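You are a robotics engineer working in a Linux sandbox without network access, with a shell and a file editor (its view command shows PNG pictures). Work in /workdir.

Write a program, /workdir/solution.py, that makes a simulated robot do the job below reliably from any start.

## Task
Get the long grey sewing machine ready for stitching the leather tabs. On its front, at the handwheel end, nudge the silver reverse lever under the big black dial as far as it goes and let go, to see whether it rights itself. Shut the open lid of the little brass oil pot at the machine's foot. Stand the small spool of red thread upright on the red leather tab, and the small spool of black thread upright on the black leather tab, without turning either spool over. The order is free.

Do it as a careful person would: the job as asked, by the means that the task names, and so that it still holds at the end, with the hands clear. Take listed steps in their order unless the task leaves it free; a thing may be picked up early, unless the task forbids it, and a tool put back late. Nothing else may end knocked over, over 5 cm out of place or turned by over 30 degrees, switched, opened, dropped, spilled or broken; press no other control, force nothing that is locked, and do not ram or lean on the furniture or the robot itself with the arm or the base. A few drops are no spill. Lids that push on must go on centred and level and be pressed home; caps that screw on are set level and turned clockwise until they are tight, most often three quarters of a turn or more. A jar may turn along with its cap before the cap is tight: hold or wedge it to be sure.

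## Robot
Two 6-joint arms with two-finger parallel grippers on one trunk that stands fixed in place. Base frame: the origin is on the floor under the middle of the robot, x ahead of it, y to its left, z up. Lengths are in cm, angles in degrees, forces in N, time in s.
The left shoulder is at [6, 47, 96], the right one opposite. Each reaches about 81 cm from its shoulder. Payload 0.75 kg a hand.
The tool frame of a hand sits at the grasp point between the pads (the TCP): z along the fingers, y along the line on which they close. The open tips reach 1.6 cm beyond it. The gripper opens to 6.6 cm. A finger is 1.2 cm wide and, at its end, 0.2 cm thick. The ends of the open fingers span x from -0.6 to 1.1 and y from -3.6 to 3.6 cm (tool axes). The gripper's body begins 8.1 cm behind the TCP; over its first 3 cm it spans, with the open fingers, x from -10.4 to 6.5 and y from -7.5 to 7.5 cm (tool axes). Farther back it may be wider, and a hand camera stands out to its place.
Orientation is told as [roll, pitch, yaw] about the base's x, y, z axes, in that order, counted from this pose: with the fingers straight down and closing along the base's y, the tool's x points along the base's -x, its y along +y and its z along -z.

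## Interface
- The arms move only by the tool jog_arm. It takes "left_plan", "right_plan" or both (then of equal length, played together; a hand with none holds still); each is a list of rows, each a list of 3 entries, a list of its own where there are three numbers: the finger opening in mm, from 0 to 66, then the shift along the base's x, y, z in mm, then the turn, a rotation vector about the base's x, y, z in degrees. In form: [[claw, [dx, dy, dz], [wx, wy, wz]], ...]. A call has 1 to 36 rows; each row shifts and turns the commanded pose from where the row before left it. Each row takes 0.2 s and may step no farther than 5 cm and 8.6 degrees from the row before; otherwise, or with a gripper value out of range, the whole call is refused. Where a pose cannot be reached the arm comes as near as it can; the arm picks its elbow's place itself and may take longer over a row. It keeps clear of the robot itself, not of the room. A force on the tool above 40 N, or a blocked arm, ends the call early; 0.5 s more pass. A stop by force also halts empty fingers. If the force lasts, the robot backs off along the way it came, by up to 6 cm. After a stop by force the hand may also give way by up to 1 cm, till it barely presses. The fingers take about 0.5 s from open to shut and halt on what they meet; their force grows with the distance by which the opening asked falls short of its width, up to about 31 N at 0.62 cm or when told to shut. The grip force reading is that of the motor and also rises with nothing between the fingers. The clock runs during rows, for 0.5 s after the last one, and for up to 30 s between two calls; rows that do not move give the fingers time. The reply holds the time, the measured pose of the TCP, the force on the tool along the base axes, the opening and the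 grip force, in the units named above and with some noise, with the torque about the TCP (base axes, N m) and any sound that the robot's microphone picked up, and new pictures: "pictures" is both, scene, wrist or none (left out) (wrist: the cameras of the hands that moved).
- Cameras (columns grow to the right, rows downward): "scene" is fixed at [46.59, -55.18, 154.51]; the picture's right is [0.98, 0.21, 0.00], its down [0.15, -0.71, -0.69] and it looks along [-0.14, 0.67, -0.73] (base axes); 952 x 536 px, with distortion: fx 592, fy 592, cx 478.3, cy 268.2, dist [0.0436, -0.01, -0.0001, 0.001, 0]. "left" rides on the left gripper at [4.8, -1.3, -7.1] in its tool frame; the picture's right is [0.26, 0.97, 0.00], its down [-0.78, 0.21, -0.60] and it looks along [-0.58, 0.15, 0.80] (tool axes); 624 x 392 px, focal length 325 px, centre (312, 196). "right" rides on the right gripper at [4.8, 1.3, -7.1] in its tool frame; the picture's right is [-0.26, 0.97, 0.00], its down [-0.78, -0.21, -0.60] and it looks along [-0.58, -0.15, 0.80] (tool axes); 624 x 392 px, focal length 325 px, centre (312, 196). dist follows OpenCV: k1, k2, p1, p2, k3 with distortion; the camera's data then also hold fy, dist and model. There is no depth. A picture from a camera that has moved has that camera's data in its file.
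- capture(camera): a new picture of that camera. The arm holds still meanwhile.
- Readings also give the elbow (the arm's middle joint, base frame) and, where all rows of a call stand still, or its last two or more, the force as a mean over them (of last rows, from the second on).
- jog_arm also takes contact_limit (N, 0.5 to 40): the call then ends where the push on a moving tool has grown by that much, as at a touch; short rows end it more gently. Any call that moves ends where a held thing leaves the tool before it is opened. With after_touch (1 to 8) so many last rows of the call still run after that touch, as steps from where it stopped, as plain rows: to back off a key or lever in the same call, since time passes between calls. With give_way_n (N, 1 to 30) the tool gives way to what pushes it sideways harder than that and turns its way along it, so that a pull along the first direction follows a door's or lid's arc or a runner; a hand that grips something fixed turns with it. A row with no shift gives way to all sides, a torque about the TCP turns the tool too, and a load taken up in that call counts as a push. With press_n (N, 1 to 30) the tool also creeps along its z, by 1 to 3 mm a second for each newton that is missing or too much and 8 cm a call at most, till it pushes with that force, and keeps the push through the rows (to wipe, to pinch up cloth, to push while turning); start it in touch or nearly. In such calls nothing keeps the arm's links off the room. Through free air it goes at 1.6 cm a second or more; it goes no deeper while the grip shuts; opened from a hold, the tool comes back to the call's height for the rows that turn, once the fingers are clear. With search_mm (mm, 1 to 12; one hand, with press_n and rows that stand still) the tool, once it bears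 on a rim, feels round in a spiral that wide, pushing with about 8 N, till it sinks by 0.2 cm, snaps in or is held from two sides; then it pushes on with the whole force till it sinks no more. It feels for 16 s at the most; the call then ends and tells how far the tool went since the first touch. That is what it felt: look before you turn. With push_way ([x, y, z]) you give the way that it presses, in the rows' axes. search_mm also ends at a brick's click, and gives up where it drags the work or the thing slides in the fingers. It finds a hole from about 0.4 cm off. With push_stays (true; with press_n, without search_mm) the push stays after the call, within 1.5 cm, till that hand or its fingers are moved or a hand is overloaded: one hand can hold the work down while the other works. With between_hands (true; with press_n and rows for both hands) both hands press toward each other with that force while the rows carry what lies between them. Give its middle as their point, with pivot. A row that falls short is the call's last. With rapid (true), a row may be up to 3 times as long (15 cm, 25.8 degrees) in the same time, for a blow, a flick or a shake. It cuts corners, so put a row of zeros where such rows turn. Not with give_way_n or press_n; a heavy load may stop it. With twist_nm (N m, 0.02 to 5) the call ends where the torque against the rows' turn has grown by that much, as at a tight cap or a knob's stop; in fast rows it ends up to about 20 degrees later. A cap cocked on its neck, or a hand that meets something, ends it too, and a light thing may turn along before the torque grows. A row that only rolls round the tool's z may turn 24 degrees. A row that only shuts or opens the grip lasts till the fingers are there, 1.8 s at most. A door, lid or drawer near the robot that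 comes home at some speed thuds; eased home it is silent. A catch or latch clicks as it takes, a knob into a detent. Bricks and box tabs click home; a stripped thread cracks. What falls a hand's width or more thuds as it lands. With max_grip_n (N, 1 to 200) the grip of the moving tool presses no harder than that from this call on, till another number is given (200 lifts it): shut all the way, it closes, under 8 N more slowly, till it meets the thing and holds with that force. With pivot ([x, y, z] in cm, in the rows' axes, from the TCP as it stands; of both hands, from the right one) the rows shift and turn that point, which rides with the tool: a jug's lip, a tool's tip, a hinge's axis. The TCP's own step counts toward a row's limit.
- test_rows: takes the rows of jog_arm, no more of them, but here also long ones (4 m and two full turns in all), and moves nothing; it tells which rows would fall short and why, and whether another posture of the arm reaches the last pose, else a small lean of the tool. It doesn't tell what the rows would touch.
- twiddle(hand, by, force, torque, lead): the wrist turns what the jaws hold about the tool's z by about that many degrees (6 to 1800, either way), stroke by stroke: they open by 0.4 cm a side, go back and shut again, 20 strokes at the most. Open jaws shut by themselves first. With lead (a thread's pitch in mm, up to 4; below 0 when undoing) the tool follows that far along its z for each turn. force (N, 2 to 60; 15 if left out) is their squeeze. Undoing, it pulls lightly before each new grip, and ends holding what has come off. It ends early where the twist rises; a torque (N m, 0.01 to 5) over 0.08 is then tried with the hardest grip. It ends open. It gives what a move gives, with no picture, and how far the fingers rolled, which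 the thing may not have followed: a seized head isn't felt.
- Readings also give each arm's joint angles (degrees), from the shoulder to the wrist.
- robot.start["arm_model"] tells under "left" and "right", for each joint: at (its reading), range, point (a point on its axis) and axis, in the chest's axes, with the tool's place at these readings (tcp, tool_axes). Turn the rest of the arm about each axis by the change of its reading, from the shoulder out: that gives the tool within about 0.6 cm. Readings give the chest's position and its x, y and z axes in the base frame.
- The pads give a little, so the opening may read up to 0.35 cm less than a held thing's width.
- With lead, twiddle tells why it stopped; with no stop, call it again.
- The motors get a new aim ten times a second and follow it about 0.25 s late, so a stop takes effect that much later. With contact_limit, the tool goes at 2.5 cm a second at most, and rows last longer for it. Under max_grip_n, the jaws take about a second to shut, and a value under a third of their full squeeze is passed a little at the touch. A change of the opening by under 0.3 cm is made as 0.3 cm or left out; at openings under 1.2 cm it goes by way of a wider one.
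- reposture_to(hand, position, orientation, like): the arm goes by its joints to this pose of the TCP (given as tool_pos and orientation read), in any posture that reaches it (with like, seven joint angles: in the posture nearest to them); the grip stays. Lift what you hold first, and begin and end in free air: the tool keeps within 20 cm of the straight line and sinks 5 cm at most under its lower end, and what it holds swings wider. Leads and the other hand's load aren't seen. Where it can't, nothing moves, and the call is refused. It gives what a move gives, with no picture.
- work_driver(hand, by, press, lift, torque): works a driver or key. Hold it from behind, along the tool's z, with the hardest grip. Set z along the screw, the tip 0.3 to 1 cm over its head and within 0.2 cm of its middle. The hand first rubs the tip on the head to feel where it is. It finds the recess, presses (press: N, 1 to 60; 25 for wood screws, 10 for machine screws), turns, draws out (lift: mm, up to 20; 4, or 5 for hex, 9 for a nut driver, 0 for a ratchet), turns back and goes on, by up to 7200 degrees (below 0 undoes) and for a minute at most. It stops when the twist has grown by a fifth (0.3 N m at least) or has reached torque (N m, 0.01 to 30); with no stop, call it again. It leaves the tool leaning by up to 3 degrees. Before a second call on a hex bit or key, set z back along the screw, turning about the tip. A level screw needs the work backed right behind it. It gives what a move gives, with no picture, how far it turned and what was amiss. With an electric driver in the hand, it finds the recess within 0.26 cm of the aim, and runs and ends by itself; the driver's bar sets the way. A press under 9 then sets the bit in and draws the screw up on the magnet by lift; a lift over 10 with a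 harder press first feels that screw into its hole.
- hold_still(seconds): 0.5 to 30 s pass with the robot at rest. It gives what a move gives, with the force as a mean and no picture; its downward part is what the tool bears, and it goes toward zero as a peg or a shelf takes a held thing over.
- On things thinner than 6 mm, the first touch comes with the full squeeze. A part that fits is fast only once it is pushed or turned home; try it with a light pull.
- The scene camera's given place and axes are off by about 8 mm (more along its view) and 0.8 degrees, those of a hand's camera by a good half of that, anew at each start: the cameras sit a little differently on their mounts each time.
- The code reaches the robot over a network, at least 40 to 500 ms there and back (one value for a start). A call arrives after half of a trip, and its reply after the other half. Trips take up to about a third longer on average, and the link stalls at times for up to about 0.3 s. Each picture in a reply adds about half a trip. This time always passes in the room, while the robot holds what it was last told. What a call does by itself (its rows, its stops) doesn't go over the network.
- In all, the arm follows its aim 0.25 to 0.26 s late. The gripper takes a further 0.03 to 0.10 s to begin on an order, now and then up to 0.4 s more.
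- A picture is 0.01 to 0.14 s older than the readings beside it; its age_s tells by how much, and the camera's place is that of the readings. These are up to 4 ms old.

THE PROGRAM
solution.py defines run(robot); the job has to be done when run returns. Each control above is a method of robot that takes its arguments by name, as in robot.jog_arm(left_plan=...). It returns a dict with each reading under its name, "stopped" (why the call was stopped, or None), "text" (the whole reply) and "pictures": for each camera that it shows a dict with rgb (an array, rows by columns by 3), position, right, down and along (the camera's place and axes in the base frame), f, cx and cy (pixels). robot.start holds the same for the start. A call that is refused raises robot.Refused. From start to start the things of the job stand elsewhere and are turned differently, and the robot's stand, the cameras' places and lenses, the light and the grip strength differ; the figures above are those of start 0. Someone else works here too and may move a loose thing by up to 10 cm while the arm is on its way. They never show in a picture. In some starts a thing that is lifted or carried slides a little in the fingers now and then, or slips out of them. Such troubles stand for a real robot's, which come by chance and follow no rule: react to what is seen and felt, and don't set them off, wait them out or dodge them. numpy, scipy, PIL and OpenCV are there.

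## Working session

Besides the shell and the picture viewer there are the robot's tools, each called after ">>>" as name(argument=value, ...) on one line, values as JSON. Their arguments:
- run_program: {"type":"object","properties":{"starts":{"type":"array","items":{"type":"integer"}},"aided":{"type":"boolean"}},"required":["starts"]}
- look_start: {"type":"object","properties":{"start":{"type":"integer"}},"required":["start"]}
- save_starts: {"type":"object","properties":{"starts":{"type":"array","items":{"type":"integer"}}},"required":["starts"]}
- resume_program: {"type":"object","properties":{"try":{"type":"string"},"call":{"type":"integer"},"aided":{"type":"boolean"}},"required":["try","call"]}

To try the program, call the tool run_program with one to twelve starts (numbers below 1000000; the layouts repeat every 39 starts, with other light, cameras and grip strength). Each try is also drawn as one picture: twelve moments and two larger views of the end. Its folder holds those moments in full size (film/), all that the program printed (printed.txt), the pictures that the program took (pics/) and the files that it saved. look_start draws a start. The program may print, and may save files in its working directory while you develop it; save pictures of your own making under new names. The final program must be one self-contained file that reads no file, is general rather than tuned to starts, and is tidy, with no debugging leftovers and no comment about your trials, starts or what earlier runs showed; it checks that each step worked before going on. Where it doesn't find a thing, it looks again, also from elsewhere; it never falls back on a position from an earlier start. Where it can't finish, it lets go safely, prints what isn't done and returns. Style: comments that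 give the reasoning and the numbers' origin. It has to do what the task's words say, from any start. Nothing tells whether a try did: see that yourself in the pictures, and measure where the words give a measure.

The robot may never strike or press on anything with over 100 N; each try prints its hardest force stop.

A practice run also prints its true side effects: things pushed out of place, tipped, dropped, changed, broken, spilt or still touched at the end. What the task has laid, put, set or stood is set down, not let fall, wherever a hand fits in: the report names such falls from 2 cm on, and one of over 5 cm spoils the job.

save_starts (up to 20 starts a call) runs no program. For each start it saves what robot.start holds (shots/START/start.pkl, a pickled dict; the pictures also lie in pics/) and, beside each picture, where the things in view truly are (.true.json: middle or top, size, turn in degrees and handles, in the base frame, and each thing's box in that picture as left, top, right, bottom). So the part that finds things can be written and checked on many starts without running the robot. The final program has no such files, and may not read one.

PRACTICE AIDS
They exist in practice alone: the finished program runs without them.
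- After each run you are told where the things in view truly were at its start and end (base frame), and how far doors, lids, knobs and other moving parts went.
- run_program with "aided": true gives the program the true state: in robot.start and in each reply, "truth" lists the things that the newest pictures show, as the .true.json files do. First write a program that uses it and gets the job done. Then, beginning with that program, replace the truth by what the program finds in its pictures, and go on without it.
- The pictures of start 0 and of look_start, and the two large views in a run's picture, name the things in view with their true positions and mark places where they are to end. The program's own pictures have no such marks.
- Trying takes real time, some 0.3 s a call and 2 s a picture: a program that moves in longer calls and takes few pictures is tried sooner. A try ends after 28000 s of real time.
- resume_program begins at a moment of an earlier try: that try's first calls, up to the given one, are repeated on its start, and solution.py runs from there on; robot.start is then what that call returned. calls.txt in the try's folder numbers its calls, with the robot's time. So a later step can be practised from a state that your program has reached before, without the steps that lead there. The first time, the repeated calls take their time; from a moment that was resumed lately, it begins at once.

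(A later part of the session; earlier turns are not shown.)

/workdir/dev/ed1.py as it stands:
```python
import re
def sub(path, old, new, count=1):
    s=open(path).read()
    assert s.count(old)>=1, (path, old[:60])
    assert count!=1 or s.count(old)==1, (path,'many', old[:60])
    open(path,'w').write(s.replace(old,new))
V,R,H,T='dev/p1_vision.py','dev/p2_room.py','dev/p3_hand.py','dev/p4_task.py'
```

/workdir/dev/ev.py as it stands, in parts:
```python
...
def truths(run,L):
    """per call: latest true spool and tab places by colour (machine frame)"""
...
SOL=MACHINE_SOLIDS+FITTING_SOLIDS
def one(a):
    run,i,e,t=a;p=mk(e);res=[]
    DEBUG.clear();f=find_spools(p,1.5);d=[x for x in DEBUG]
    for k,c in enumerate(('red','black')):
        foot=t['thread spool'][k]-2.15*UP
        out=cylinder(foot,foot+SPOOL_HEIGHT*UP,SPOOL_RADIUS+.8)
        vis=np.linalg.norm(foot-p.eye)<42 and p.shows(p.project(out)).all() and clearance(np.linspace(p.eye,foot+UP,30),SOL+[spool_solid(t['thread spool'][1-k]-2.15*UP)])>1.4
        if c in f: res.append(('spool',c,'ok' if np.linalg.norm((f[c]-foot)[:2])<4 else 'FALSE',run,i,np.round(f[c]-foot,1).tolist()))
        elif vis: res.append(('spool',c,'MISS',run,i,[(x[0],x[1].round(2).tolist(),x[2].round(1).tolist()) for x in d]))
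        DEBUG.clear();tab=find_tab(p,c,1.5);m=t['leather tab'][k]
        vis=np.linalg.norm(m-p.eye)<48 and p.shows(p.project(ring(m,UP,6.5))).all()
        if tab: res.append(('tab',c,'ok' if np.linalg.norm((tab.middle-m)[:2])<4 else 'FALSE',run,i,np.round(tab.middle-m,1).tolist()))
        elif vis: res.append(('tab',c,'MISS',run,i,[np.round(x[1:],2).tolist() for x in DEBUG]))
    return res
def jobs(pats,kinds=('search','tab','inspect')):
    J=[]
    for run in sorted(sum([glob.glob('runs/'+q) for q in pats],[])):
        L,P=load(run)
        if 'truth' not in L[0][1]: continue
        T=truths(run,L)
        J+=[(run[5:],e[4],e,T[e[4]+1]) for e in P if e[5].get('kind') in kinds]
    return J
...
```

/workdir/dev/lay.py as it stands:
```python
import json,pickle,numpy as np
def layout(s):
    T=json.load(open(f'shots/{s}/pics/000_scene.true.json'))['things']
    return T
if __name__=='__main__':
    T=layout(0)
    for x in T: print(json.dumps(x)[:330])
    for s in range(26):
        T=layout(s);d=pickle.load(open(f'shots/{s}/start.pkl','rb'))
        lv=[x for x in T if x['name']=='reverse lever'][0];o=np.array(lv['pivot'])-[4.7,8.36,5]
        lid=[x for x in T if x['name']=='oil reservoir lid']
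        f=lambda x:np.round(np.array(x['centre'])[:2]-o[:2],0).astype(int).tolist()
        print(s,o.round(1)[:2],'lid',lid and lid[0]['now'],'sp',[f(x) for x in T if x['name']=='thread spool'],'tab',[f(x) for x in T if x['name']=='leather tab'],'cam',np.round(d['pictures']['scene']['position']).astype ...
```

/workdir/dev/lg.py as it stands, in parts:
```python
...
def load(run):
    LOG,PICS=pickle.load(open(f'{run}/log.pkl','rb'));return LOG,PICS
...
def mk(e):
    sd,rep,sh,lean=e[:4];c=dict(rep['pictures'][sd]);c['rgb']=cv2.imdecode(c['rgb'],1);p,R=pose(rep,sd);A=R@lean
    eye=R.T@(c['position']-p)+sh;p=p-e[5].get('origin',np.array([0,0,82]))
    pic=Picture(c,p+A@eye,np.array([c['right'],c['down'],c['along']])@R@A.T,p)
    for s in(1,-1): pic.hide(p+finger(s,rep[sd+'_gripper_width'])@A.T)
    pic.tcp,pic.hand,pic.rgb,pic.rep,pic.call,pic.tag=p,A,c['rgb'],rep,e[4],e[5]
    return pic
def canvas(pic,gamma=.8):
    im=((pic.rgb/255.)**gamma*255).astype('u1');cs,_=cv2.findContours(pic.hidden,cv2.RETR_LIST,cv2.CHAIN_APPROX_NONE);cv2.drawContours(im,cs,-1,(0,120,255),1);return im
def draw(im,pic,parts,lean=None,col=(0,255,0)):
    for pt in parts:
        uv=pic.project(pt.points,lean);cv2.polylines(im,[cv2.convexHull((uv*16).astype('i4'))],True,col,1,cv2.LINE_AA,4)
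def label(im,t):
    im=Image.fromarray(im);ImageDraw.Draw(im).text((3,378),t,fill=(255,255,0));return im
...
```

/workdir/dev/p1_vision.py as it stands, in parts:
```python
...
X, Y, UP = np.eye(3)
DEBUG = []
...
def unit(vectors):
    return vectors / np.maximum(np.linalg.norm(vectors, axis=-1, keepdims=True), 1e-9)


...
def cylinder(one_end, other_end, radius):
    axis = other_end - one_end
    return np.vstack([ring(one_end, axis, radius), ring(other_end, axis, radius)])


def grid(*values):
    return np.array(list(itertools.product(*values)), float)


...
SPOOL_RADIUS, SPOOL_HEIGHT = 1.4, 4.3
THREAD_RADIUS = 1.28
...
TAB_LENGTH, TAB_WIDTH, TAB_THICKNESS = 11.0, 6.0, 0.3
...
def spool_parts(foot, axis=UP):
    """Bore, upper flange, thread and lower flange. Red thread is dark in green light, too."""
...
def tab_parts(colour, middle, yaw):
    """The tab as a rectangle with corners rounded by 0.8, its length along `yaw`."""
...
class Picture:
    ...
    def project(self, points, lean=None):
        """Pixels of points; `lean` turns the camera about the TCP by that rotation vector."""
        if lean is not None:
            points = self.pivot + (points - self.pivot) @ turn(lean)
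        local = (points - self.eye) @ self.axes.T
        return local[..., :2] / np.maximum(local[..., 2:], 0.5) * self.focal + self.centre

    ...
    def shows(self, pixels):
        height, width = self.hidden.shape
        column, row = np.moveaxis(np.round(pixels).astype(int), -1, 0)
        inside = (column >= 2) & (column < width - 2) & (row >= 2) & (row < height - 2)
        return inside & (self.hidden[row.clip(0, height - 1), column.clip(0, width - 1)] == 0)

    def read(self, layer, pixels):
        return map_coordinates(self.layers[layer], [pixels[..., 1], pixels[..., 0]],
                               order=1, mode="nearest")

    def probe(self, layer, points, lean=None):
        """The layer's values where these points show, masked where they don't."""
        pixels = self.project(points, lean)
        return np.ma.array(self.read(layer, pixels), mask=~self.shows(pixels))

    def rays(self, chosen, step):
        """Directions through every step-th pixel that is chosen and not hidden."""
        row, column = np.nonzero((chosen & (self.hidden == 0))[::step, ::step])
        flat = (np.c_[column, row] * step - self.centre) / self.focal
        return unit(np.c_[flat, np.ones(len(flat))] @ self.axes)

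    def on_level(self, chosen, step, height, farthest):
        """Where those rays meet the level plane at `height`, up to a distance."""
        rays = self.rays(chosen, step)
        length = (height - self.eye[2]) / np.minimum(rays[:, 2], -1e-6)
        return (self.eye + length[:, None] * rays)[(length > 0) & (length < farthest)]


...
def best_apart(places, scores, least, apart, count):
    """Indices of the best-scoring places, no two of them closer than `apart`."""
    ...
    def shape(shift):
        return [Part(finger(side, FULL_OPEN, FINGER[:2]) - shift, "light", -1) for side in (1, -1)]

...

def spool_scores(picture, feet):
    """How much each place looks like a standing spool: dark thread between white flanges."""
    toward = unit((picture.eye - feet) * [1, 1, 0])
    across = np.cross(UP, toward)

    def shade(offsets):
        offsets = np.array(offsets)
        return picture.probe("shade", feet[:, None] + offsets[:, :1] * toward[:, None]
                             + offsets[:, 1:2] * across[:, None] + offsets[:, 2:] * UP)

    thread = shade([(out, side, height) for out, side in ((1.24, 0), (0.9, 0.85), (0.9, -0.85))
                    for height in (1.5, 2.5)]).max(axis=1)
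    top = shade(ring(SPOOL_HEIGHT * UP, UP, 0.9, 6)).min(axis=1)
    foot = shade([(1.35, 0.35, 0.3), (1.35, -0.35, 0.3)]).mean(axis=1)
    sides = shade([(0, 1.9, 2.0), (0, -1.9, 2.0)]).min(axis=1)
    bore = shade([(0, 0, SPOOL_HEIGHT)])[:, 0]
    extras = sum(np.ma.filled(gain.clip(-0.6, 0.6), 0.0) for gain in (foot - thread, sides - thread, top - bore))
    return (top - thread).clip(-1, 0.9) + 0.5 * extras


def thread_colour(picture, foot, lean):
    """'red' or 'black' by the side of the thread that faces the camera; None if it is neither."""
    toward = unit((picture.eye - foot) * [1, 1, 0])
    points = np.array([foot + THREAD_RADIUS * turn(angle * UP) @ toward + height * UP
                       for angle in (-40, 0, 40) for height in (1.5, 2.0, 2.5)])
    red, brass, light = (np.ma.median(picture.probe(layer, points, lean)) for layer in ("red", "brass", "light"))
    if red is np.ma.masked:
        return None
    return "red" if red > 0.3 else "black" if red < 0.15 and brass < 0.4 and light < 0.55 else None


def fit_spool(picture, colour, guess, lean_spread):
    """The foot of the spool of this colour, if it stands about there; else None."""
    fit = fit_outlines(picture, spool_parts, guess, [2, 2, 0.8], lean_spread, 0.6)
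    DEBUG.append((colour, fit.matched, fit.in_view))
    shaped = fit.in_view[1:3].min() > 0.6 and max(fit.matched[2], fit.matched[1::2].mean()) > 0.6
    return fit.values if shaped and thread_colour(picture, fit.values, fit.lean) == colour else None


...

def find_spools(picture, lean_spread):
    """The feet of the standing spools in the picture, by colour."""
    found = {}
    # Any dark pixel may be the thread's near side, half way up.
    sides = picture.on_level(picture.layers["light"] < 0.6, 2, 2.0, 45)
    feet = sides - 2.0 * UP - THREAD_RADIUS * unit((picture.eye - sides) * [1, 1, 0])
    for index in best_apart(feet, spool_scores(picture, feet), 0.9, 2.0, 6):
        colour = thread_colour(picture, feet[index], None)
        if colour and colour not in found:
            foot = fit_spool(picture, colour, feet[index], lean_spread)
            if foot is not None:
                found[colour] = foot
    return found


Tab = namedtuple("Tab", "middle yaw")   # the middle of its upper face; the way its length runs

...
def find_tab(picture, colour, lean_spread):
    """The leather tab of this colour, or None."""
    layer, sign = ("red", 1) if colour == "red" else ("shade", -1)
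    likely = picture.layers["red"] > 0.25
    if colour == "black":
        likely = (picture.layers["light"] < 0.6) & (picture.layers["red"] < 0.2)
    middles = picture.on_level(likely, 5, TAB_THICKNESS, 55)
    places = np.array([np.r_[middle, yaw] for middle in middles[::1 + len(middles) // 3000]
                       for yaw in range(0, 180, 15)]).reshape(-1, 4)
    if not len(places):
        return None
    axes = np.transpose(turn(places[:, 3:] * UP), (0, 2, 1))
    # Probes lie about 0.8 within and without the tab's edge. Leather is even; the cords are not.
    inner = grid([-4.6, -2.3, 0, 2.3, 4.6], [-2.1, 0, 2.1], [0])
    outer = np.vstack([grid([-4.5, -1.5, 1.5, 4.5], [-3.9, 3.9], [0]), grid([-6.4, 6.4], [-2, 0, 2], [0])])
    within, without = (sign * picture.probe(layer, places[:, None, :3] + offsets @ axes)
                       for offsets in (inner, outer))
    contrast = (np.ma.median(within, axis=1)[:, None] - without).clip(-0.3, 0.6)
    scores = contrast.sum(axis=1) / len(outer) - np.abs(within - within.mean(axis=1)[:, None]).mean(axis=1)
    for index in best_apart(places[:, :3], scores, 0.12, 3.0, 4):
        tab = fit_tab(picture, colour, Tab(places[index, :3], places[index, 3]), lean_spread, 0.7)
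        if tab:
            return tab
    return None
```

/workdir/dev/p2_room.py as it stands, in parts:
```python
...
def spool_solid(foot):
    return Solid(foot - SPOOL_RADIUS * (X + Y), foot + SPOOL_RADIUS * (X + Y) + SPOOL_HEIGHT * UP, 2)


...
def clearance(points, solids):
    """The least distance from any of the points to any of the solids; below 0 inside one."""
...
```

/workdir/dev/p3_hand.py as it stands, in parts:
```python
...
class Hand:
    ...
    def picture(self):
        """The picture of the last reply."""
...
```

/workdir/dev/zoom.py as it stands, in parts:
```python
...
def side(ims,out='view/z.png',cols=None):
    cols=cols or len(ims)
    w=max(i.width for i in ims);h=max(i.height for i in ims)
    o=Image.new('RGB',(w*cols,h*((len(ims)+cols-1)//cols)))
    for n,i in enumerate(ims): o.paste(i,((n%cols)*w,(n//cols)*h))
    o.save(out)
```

View /workdir/view/z.png

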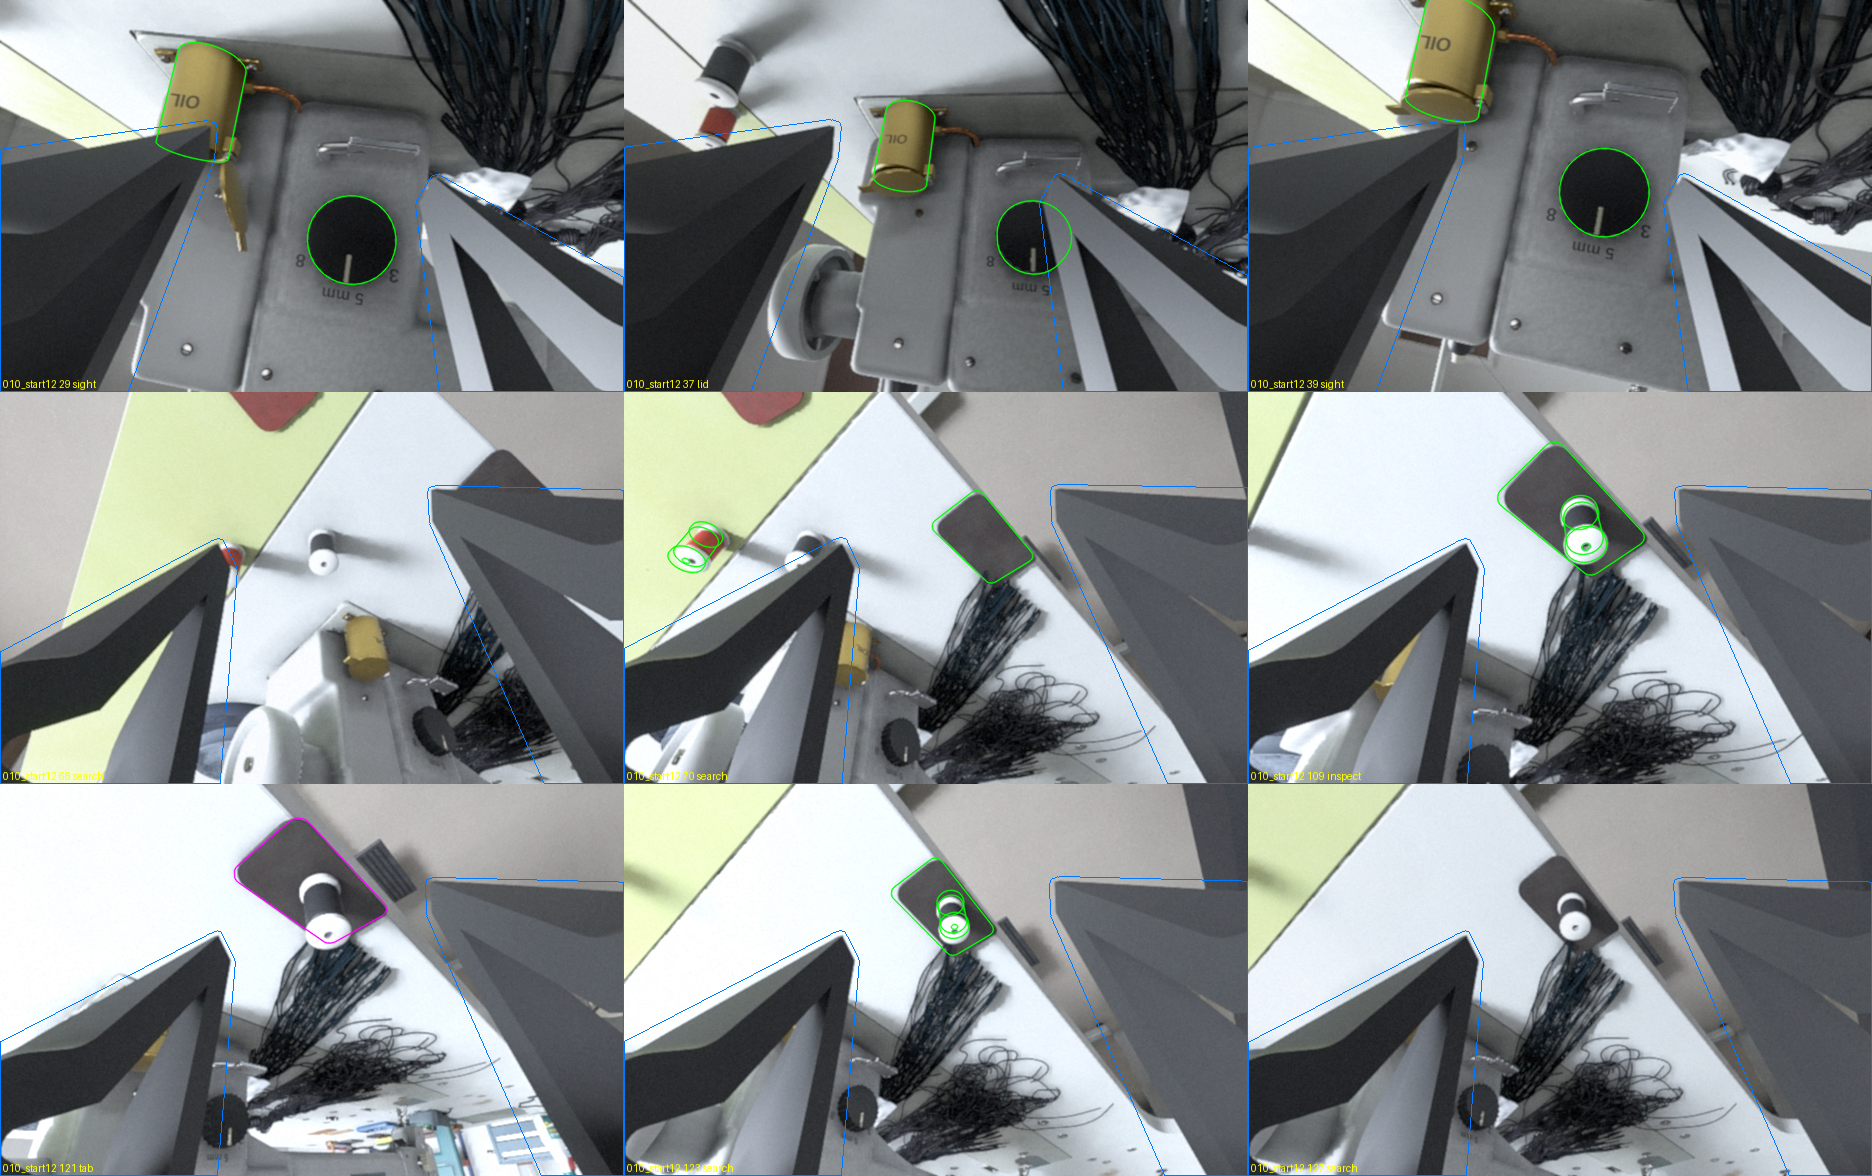

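```bash
cd /workdir && sed -i '1s/.*/exec(open("dev\/ev.py").read().split("\\nif __name__")[0])/' dev/z11.py && python3 dev/z11.py
```

```text
008_start5 93 score 1.48 top [1.48 1.18 1.09 0.68 0.54] [-0.   1.1 -0.3] red [-18.5 -26.    0.2] [0.   0.2  0.29 0.05]
009_start8 85 score 1.49 top [1.55 1.49 1.18 0.9 ] [-0.2  1.2 -0.3] red [-17.9 -21.9   0.9] [0.   0.38 0.21 0.05]
010_start11 117 score 1.45 top [1.45 1.17 0.93 0.62] [-0.2  1.2 -0.3] red [-16.4 -14.5  -0. ] [0.12 0.19 0.14 0.05]
010_start12 68 score 1.04 top [1.5  1.2  1.16 1.04 1.04 0.75 0.7  0.6 ] [-0.6  1.5  0.1] black [ -8.4 -10.8   0.3] [0.75 0.13 0.33 0.07]
010_start12 109 score 1.08 top [1.08 0.79 0.62 0.58 0.57 0.54] [ 1.7 -0.7 -0.4] black [-19.2  -0.5   0.5] [0.   0.22 0.17 0.1 ]
010_start12 127 score 0.84 top [0.84 0.8  0.59] [-0.1  1.  -0.4] black [-21.9   1.   -0.9] [0.88 0.79 0.78 1.  ]
010_start12 121 score 1.16 top [1.16 1.11 0.86 0.79 0.6  0.52] [ 1.6 -3.3 -0.4] black [-20.1  -2.6   0.6] [0.   0.18 0.15 0.  ]
Fit(values=array([-21.08889156,   0.41036652,  -0.13631153,  89.87787734]), lean=array([-0.93800081, -0.27330637,  0.0090336 ]), in_view=array([1.]), matched=array([0.703125]))
010_start1 50 score 1.45 top [1.73 1.45 1.21 1.2  0.97 0.88 0.77 0.68] [ 0.4 -0.2  0.1] black [-15.5  -0.2  -0.6] [0.75 0.46 1.   0.85]
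```

View /workdir/view/z.png

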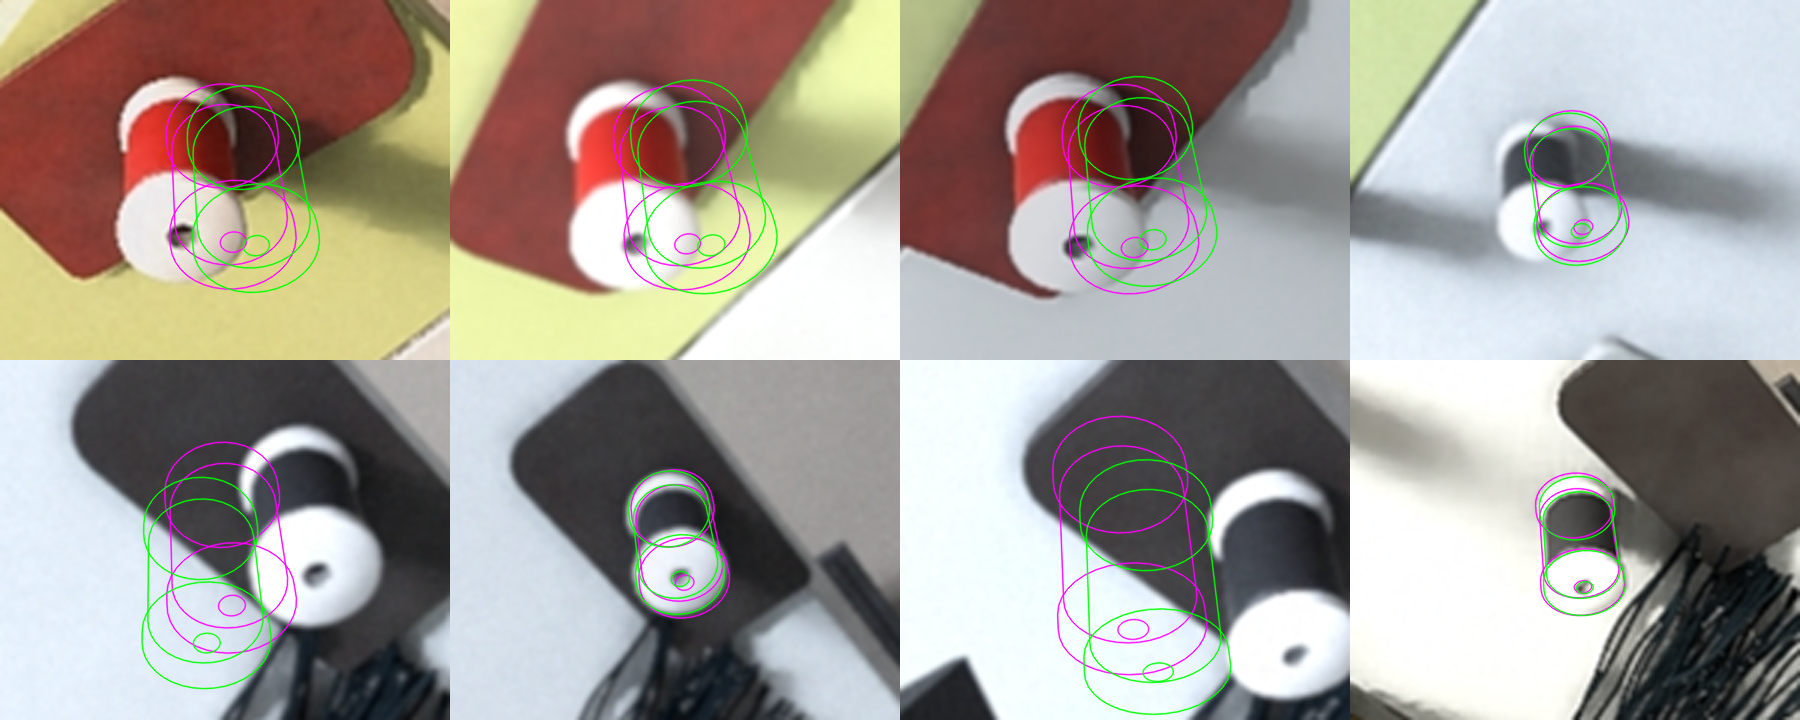

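```bash
cd /workdir && cat > dev/z12.py <<'E'
exec(open("dev/ev.py").read().split("\nif __name__")[0])
def scores2(picture, feet, var):
    toward = unit((picture.eye - feet) * [1, 1, 0])
    across = np.cross(UP, toward)
    def shade(radius,angles,heights):
        a,h=grid(np.radians(angles),heights).T[...,None]
        return picture.probe("shade", feet[:, None] + radius*(np.cos(a)*toward[:,None]+np.sin(a)*across[:,None])+h*UP)
    thread=shade(THREAD_RADIUS,[-45,0,45],[1.4,2.5]).max(axis=1)
    top=shade(0.95,range(0,360,45),[SPOOL_HEIGHT]).min(axis=1)
    foot=shade(1.35,[-50,0,50],[0.3])
    foot=foot.min(axis=1) if var&1 else foot.mean(axis=1)
    bore=shade(0,[0],[SPOOL_HEIGHT])[:,0]
    sides=shade(1.9,[-90,90],[2.0]).min(axis=1)
    f=lambda g,c:np.ma.filled(g.clip(-c,c),0.)
    s=(top-thread).clip(-1,.7)+f(foot-thread,.7)+.5*f(top-bore,.5)
    if var&2: s=s+.25*f(sides-thread,.6)
    return s
def one(a):
    run,i,e,t=a;p=mk(e);res=[]
    sides = p.on_level(p.layers["light"] < 0.6, 2, 2.0, 45)
    feet = sides - 2.0 * UP - THREAD_RADIUS * unit((p.eye - sides) * [1, 1, 0])
    S=[spool_scores(p,feet)]+[scores2(p,feet,v) for v in range(4)]
    for k,c in enumerate(('red','black')):
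        foot=t['thread spool'][k]-2.15*UP
        out=cylinder(foot,foot+SPOOL_HEIGHT*UP,SPOOL_RADIUS+.8)
        vis=np.linalg.norm(foot-p.eye)<42 and p.shows(p.project(out)).all() and clearance(np.linspace(p.eye,foot+UP,30),SOL+[spool_solid(t['thread spool'][1-k]-2.15*UP)])>1.4
        if not vis: continue
        row=[]
        for s in S:
            r=(99,0)
            for n,ix in enumerate(best_apart(feet,s,.3,1.0,14)):
                if np.linalg.norm((feet[ix]-foot)[:2])<4.5 and fit_spool(p,c,feet[ix],1.5) is not None: r=(n,s[ix]);break
            row.append(r)
        res.append(row)
    return res
J=jobs(['00[89]*','0[1-9]*'],('search','tab','inspect','spool'))
with mp.Pool(2) as pool: R=np.array(sum(pool.map(one,J),[]),float)
print(R.shape)
for v in range(R.shape[1]):
    print(v,np.bincount(R[:,v,0].clip(0,14).astype(int)),np.percentile(R[R[:,v,0]<99,v,1],[0,2,10,50]).round(2))
E
OMP_NUM_THREADS=1 python3 dev/z12.py
```

```text
(203, 5, 2)
0 [143  35   8   2   2   0   3   2   2   0   0   0   0   2   4] [0.36 0.84 1.05 1.54]
1 [151  32   2   0   1   0   1   0   0   1   2   4   4   2   3] [0.67 0.77 1.19 1.65]
2 [145  35   4   1   2   0   0   1   0   4   4   2   2   1   2] [0.34 0.76 0.93 1.48]
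3 [149  35   1   0   2   0   2   1   2   6   1   1   1   0   2] [0.82 0.91 1.14 1.63]
4 [141  42   1   1   2   0   2   1   4   3   2   2   0   0   2] [0.49 0.67 0.97 1.56]
```

```bash
cd /workdir && cat > dev/z13.py <<'E'
exec(open("dev/z12.py").read().split("def one(a)")[0])
def one(a):
    run,i,e,t=a;p=mk(e);res=[]
    sides = p.on_level(p.layers["light"] < 0.6, 2, 2.0, 45)
    feet = sides - 2.0 * UP - THREAD_RADIUS * unit((p.eye - sides) * [1, 1, 0])
    s=scores2(p,feet,0)
    for k,c in enumerate(('red','black')):
        foot=t['thread spool'][k]-2.15*UP
        out=cylinder(foot,foot+SPOOL_HEIGHT*UP,SPOOL_RADIUS+.8)
        vis=np.linalg.norm(foot-p.eye)<42 and p.shows(p.project(out)).all() and clearance(np.linspace(p.eye,foot+UP,30),SOL+[spool_solid(t['thread spool'][1-k]-2.15*UP)])>1.4
        if not vis: continue
        r=99;B=best_apart(feet,s,.3,1.0,14)
        for n,ix in enumerate(B):
            if np.linalg.norm((feet[ix]-foot)[:2])<4.5 and fit_spool(p,c,feet[ix],1.5) is not None: r=n;break
        if r>2:
            im=p.rgb.copy()
            for n,ix in enumerate(B[:r+1]):
                q=p.project(feet[ix]+2*UP).astype(int);cv2.putText(im,str(n),tuple(q),0,.4,(0,255,0) if n==r else (255,0,255),1)
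            res.append((label(im,f'{run} {i} {c} {r} '+str(np.round([s[ix] for ix in B[:3]],2)))))
    return res
J=jobs(['00[89]*','0[1-9]*'],('search','tab','inspect','spool'))
with mp.Pool(2) as pool: R=sum(pool.map(one,J),[])
print(len(R));side(R[::2][:9],cols=3)
E
OMP_NUM_THREADS=1 python3 dev/z13.py
```

```text
18
```

View /workdir/view/z.png

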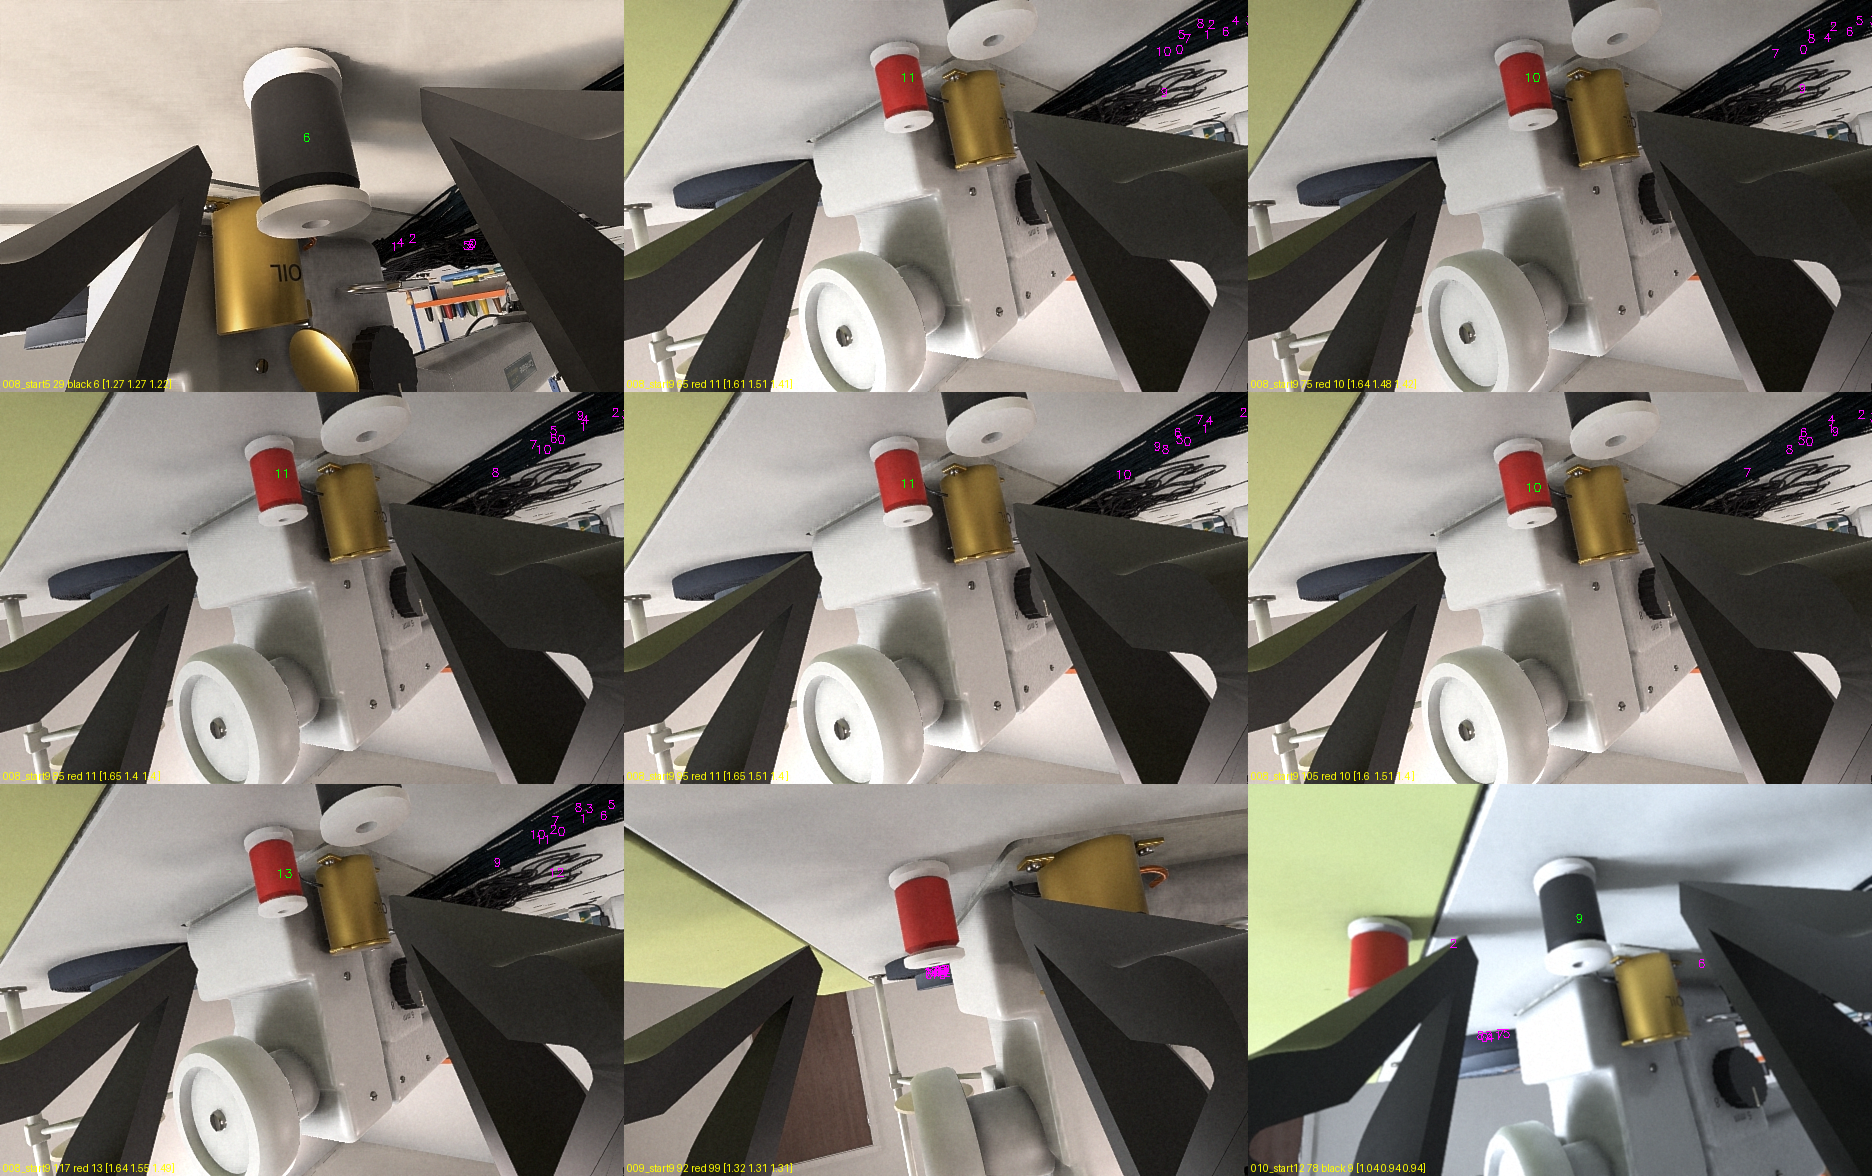

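```bash
cd /workdir && cat > dev/e.py <<'E'
exec(open('dev/ed1.py').read())
s=open(V).read()
a=s.index('def spool_scores');b=s.index('def thread_colour')
s=s[:a]+'''def spool_scores(picture, feet):
    """How much each place looks like a standing spool: dark thread between white flanges."""
    toward = unit((picture.eye - feet) * [1, 1, 0])[:, None]
    across = np.cross(UP, toward)

    def shade(radius, angles, heights):
        angle, height = grid(np.radians(angles), heights).T[..., None]
        outward = np.cos(angle) * toward + np.sin(angle) * across
        return picture.probe("shade", feet[:, None] + radius * outward + height * UP)

    thread = shade(THREAD_RADIUS, [-45, 0, 45], [1.4, 2.5]).max(axis=1)
    top = shade(0.95, range(0, 360, 45), [SPOOL_HEIGHT]).min(axis=1)
    foot = shade(1.35, [-50, 0, 50], [0.3]).mean(axis=1)
    bore = shade(0, [0], [SPOOL_HEIGHT])[:, 0]
    sides = shade(1.9, [-90, 90], [2.0]).min(axis=1)   # these count little: on a tab they are dark
    extras = sum(weight * np.ma.filled(gain.clip(-0.6, 0.6), 0.0) for weight, gain in
                 ((1.2, foot - thread), (0.4, top - bore), (0.25, sides - thread)))
    return (top - thread).clip(-1, 0.7) + extras


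'''+s[b:]
a=s.index('def find_spools');b=s.index('Tab = namedtuple')
s=s[:a]+'''def find_spool(picture, colour, lean_spread):
    """The foot of the standing spool of this colour, or None."""
    # Any pixel of the colour may be the thread's near side, half way up. That is tried at three
    # levels, since the hand's height is in doubt.
    sides = np.vstack([picture.on_level(picture.coloured(colour), 2, level, 45) for level in (1, 2, 3)])
    feet = sides - 2.0 * UP - THREAD_RADIUS * unit((picture.eye - sides) * [1, 1, 0])
    for index in best_apart(unit(feet - picture.eye), spool_scores(picture, feet), 0.7, 0.04, 6):
        foot = fit_spool(picture, colour, feet[index], lean_spread)
        if foot is not None:
            return foot
    return None


'''+s[b:]
open(V,'w').write(s)
sub(V,'''        """Where those rays meet the level plane at `height`, up to a distance."""
        rays = self.rays(chosen, step)
        length = (height - self.eye[2]) / np.minimum(rays[:, 2], -1e-6)
        return (self.eye + length[:, None] * rays)[(length > 0) & (length < farthest)]
''','''        """Where those rays meet the level plane at `height`, up to a distance. Rays that fall by
        under 12 degrees are left out: the hand's lean leaves their ends anywhere."""
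        rays = self.rays(chosen, step)
        rays = rays[rays[:, 2] < -0.2]
        length = (height - self.eye[2]) / rays[:, 2]
        return (self.eye + length[:, None] * rays)[(length > 0) & (length < farthest)]
''')
sub(V,'''    def rays(self, chosen, step):''','''    def coloured(self, colour):
        """The pixels that may be red, or black."""
        red = self.layers["red"]
        return red > 0.25 if colour == "red" else (red < 0.2) & (self.layers["light"] < 0.6)

    def rays(self, chosen, step):''')
sub(V,'''    likely = picture.layers["red"] > 0.25
    if colour == "black":
        likely = (picture.layers["light"] < 0.6) & (picture.layers["red"] < 0.2)
    middles = picture.on_level(likely, 5, TAB_THICKNESS, 55)
''','''    middles = picture.on_level(picture.coloured(colour), 5, TAB_THICKNESS, 55)
''')
sub('dev/ev.py',"DEBUG.clear();f=find_spools(p,1.5);d=[x for x in DEBUG]\n","f={}\n")
sub('dev/ev.py',"        foot=t['thread spool'][k]-2.15*UP\n","        foot=t['thread spool'][k]-2.15*UP;DEBUG.clear();q=find_spool(p,c,1.5);d=list(DEBUG)\n        if q is not None: f[c]=q\n")
sub('dev/ev.py',"kinds=('search','tab','inspect')","kinds=('search','tab','inspect','spool')")
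E
python3 dev/e.py; time OMP_NUM_THREADS=1 python3 dev/ev.py | cut -c1-220
```

```text
245 [(('spool', 'black', 'FALSE'), 6), (('spool', 'black', 'MISS'), 3), (('spool', 'black', 'ok'), 147), (('spool', 'red', 'ok'), 140), (('tab', 'black', 'FALSE'), 11), (('tab', 'black', 'MISS'), 9), (('tab', 'black', 'o
spool black MISS 008_start18 32 [('black', [0.5, 0.43, 0.38, 0.0], [1.0, 0.8, 0.6, 0.7])]
spool black FALSE 008_start9 51 [6.2, 35.7, 1.3]
tab black FALSE 008_start9 75 [44.4, -8.2, 0.1]
tab black FALSE 008_start9 91 [44.3, -7.6, -0.1]
tab black FALSE 009_start10 83 [52.4, 0.3, 0.1]
spool black FALSE 009_start18 62 [-14.6, 14.7, -0.7]
tab black FALSE 009_start8 59 [50.8, -1.5, 0.2]
tab black FALSE 009_start8 61 [49.3, -2.6, -0.1]
tab black FALSE 009_start9 90 [42.5, -5.5, 0.1]
tab black MISS 010_start1 50 [[-0.12, -1.67, 0.26, 0.67, 1.0]]
spool black FALSE 010_start1 62 [16.4, 14.0, 1.3]
tab black FALSE 010_start1 64 [47.8, -3.8, -0.3]
spool black FALSE 010_start1 66 [9.9, -2.0, 1.5]
tab black FALSE 010_start1 93 [21.8, 6.1, 0.0]
spool black MISS 010_start1 97 [('black', [0.6, 0.38, 0.13, 0.0], [0.7, 0.5, 0.8, 0.5]), ('black', [0.32, 0.23, 0.21, 0.0], [1.0, 0.8, 0.8, 0.4]), ('black', [0.0, 0.19, 0.21, 0.32], [1.0, 1.0, 1.0, 1.0]), ('black', [0.62
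tab black FALSE 010_start11 89 [51.0, -0.7, 0.2]
spool black FALSE 010_start11 91 [43.1, -3.3, -0.3]
tab black FALSE 010_start11 91 [49.2, -1.5, 0.0]
spool black MISS 010_start12 68 [('black', [0.88, 0.18, 0.47, 0.07], [1.0, 0.6, 0.8, 1.0]), ('black', [0.88, 0.67, 0.15, 0.21], [1.0, 1.0, 1.0, 1.0]), ('black', [0.0, 0.28, 0.33, 0.07], [1.0, 1.0, 1.0, 1.0]), ('black', [
spool black FALSE 010_start12 119 [2.8, -4.0, -0.3]
tab black MISS 010_start12 121 []
tab black MISS 010_start12 125 []
tab black MISS 010_start12 127 [[-0.12, -1.67, 0.21, 0.69, 1.0], [0.03, -1.2, 0.05, 0.89, 1.0], [-0.08, -2.0, 0.17, 0.63, 1.0]]
tab black MISS 010_start12 133 []
tab black MISS 010_start12 137 [[-0.07, -1.79, 0.24, 0.6, 1.0]]
tab black MISS 010_start12 141 []
tab black MISS 010_start12 145 []
tab black MISS 010_start12 149 []
tab black FALSE 010_start4 96 [47.2, -3.0, -0.2]
real	0m48.278s
user	1m31.945s
sys	0m2.955s
```

```bash
cd /workdir && cat > dev/z11.py <<'E'
exec(open("dev/ev.py").read().split("\nif __name__")[0])
ims=[]
for run,call,what in [a.split(':') for a in sys.argv[1:]]:
    call=int(call);L,P=load('runs/'+run);T=truths(run,L);e=[e for e in P if e[4]==call][0];p=mk(e);t=T[call+1]
    col='red' if what[1]=='r' else 'black';DEBUG.clear();im=canvas(p)
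    if what[0]=='s':
        f=find_spool(p,col,1.5)
        if f is not None: draw(im,p,spool_parts(f))
    else:
        f=find_tab(p,col,1.5)
        if f: draw(im,p,tab_parts(col,*f))
    print(run,call,what,[np.round(x,2).tolist() for x in DEBUG[-1][1:]] if DEBUG else None)
    ims.append(label(im,f'{run} {call} {what}'))
side(ims,cols=3)
E
python3 dev/z11.py 008_start9:51:sb 009_start18:62:sb 010_start1:62:sb 010_start1:66:sb 010_start11:91:sb 010_start12:119:sb 010_start1:93:tb 009_start8:59:tb 010_start1:50:tb
```

```text
008_start9 51 sb [[0.0, 0.41, 0.61, 0.3], [1.0, 1.0, 1.0, 1.0]]
009_start18 62 sb [[0.5, 0.67, 0.14, 0.62], [1.0, 1.0, 1.0, 1.0]]
010_start1 62 sb [[0.12, 0.17, 0.62, 0.0], [1.0, 0.82, 0.62, 0.75]]
010_start1 66 sb [[0.6, 0.3, 0.75, 0.04], [1.0, 0.85, 0.64, 0.77]]
010_start11 91 sb [[0.0, 0.0, 0.65, 0.11], [1.0, 1.0, 1.0, 1.0]]
010_start12 119 sb [[0.0, 0.0, 0.86, 0.0], [1.0, 0.62, 0.64, 0.5]]
010_start1 93 tb [0.009999999776482582, -1.159999966621399, 0.03999999910593033, 0.66, 1.0]
009_start8 59 tb [-0.05000000074505806, -1.2699999809265137, 0.029999999329447746, 0.82, 1.0]
010_start1 50 tb [-0.11999999731779099, -1.6699999570846558, 0.25999999046325684, 0.67, 1.0]
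```

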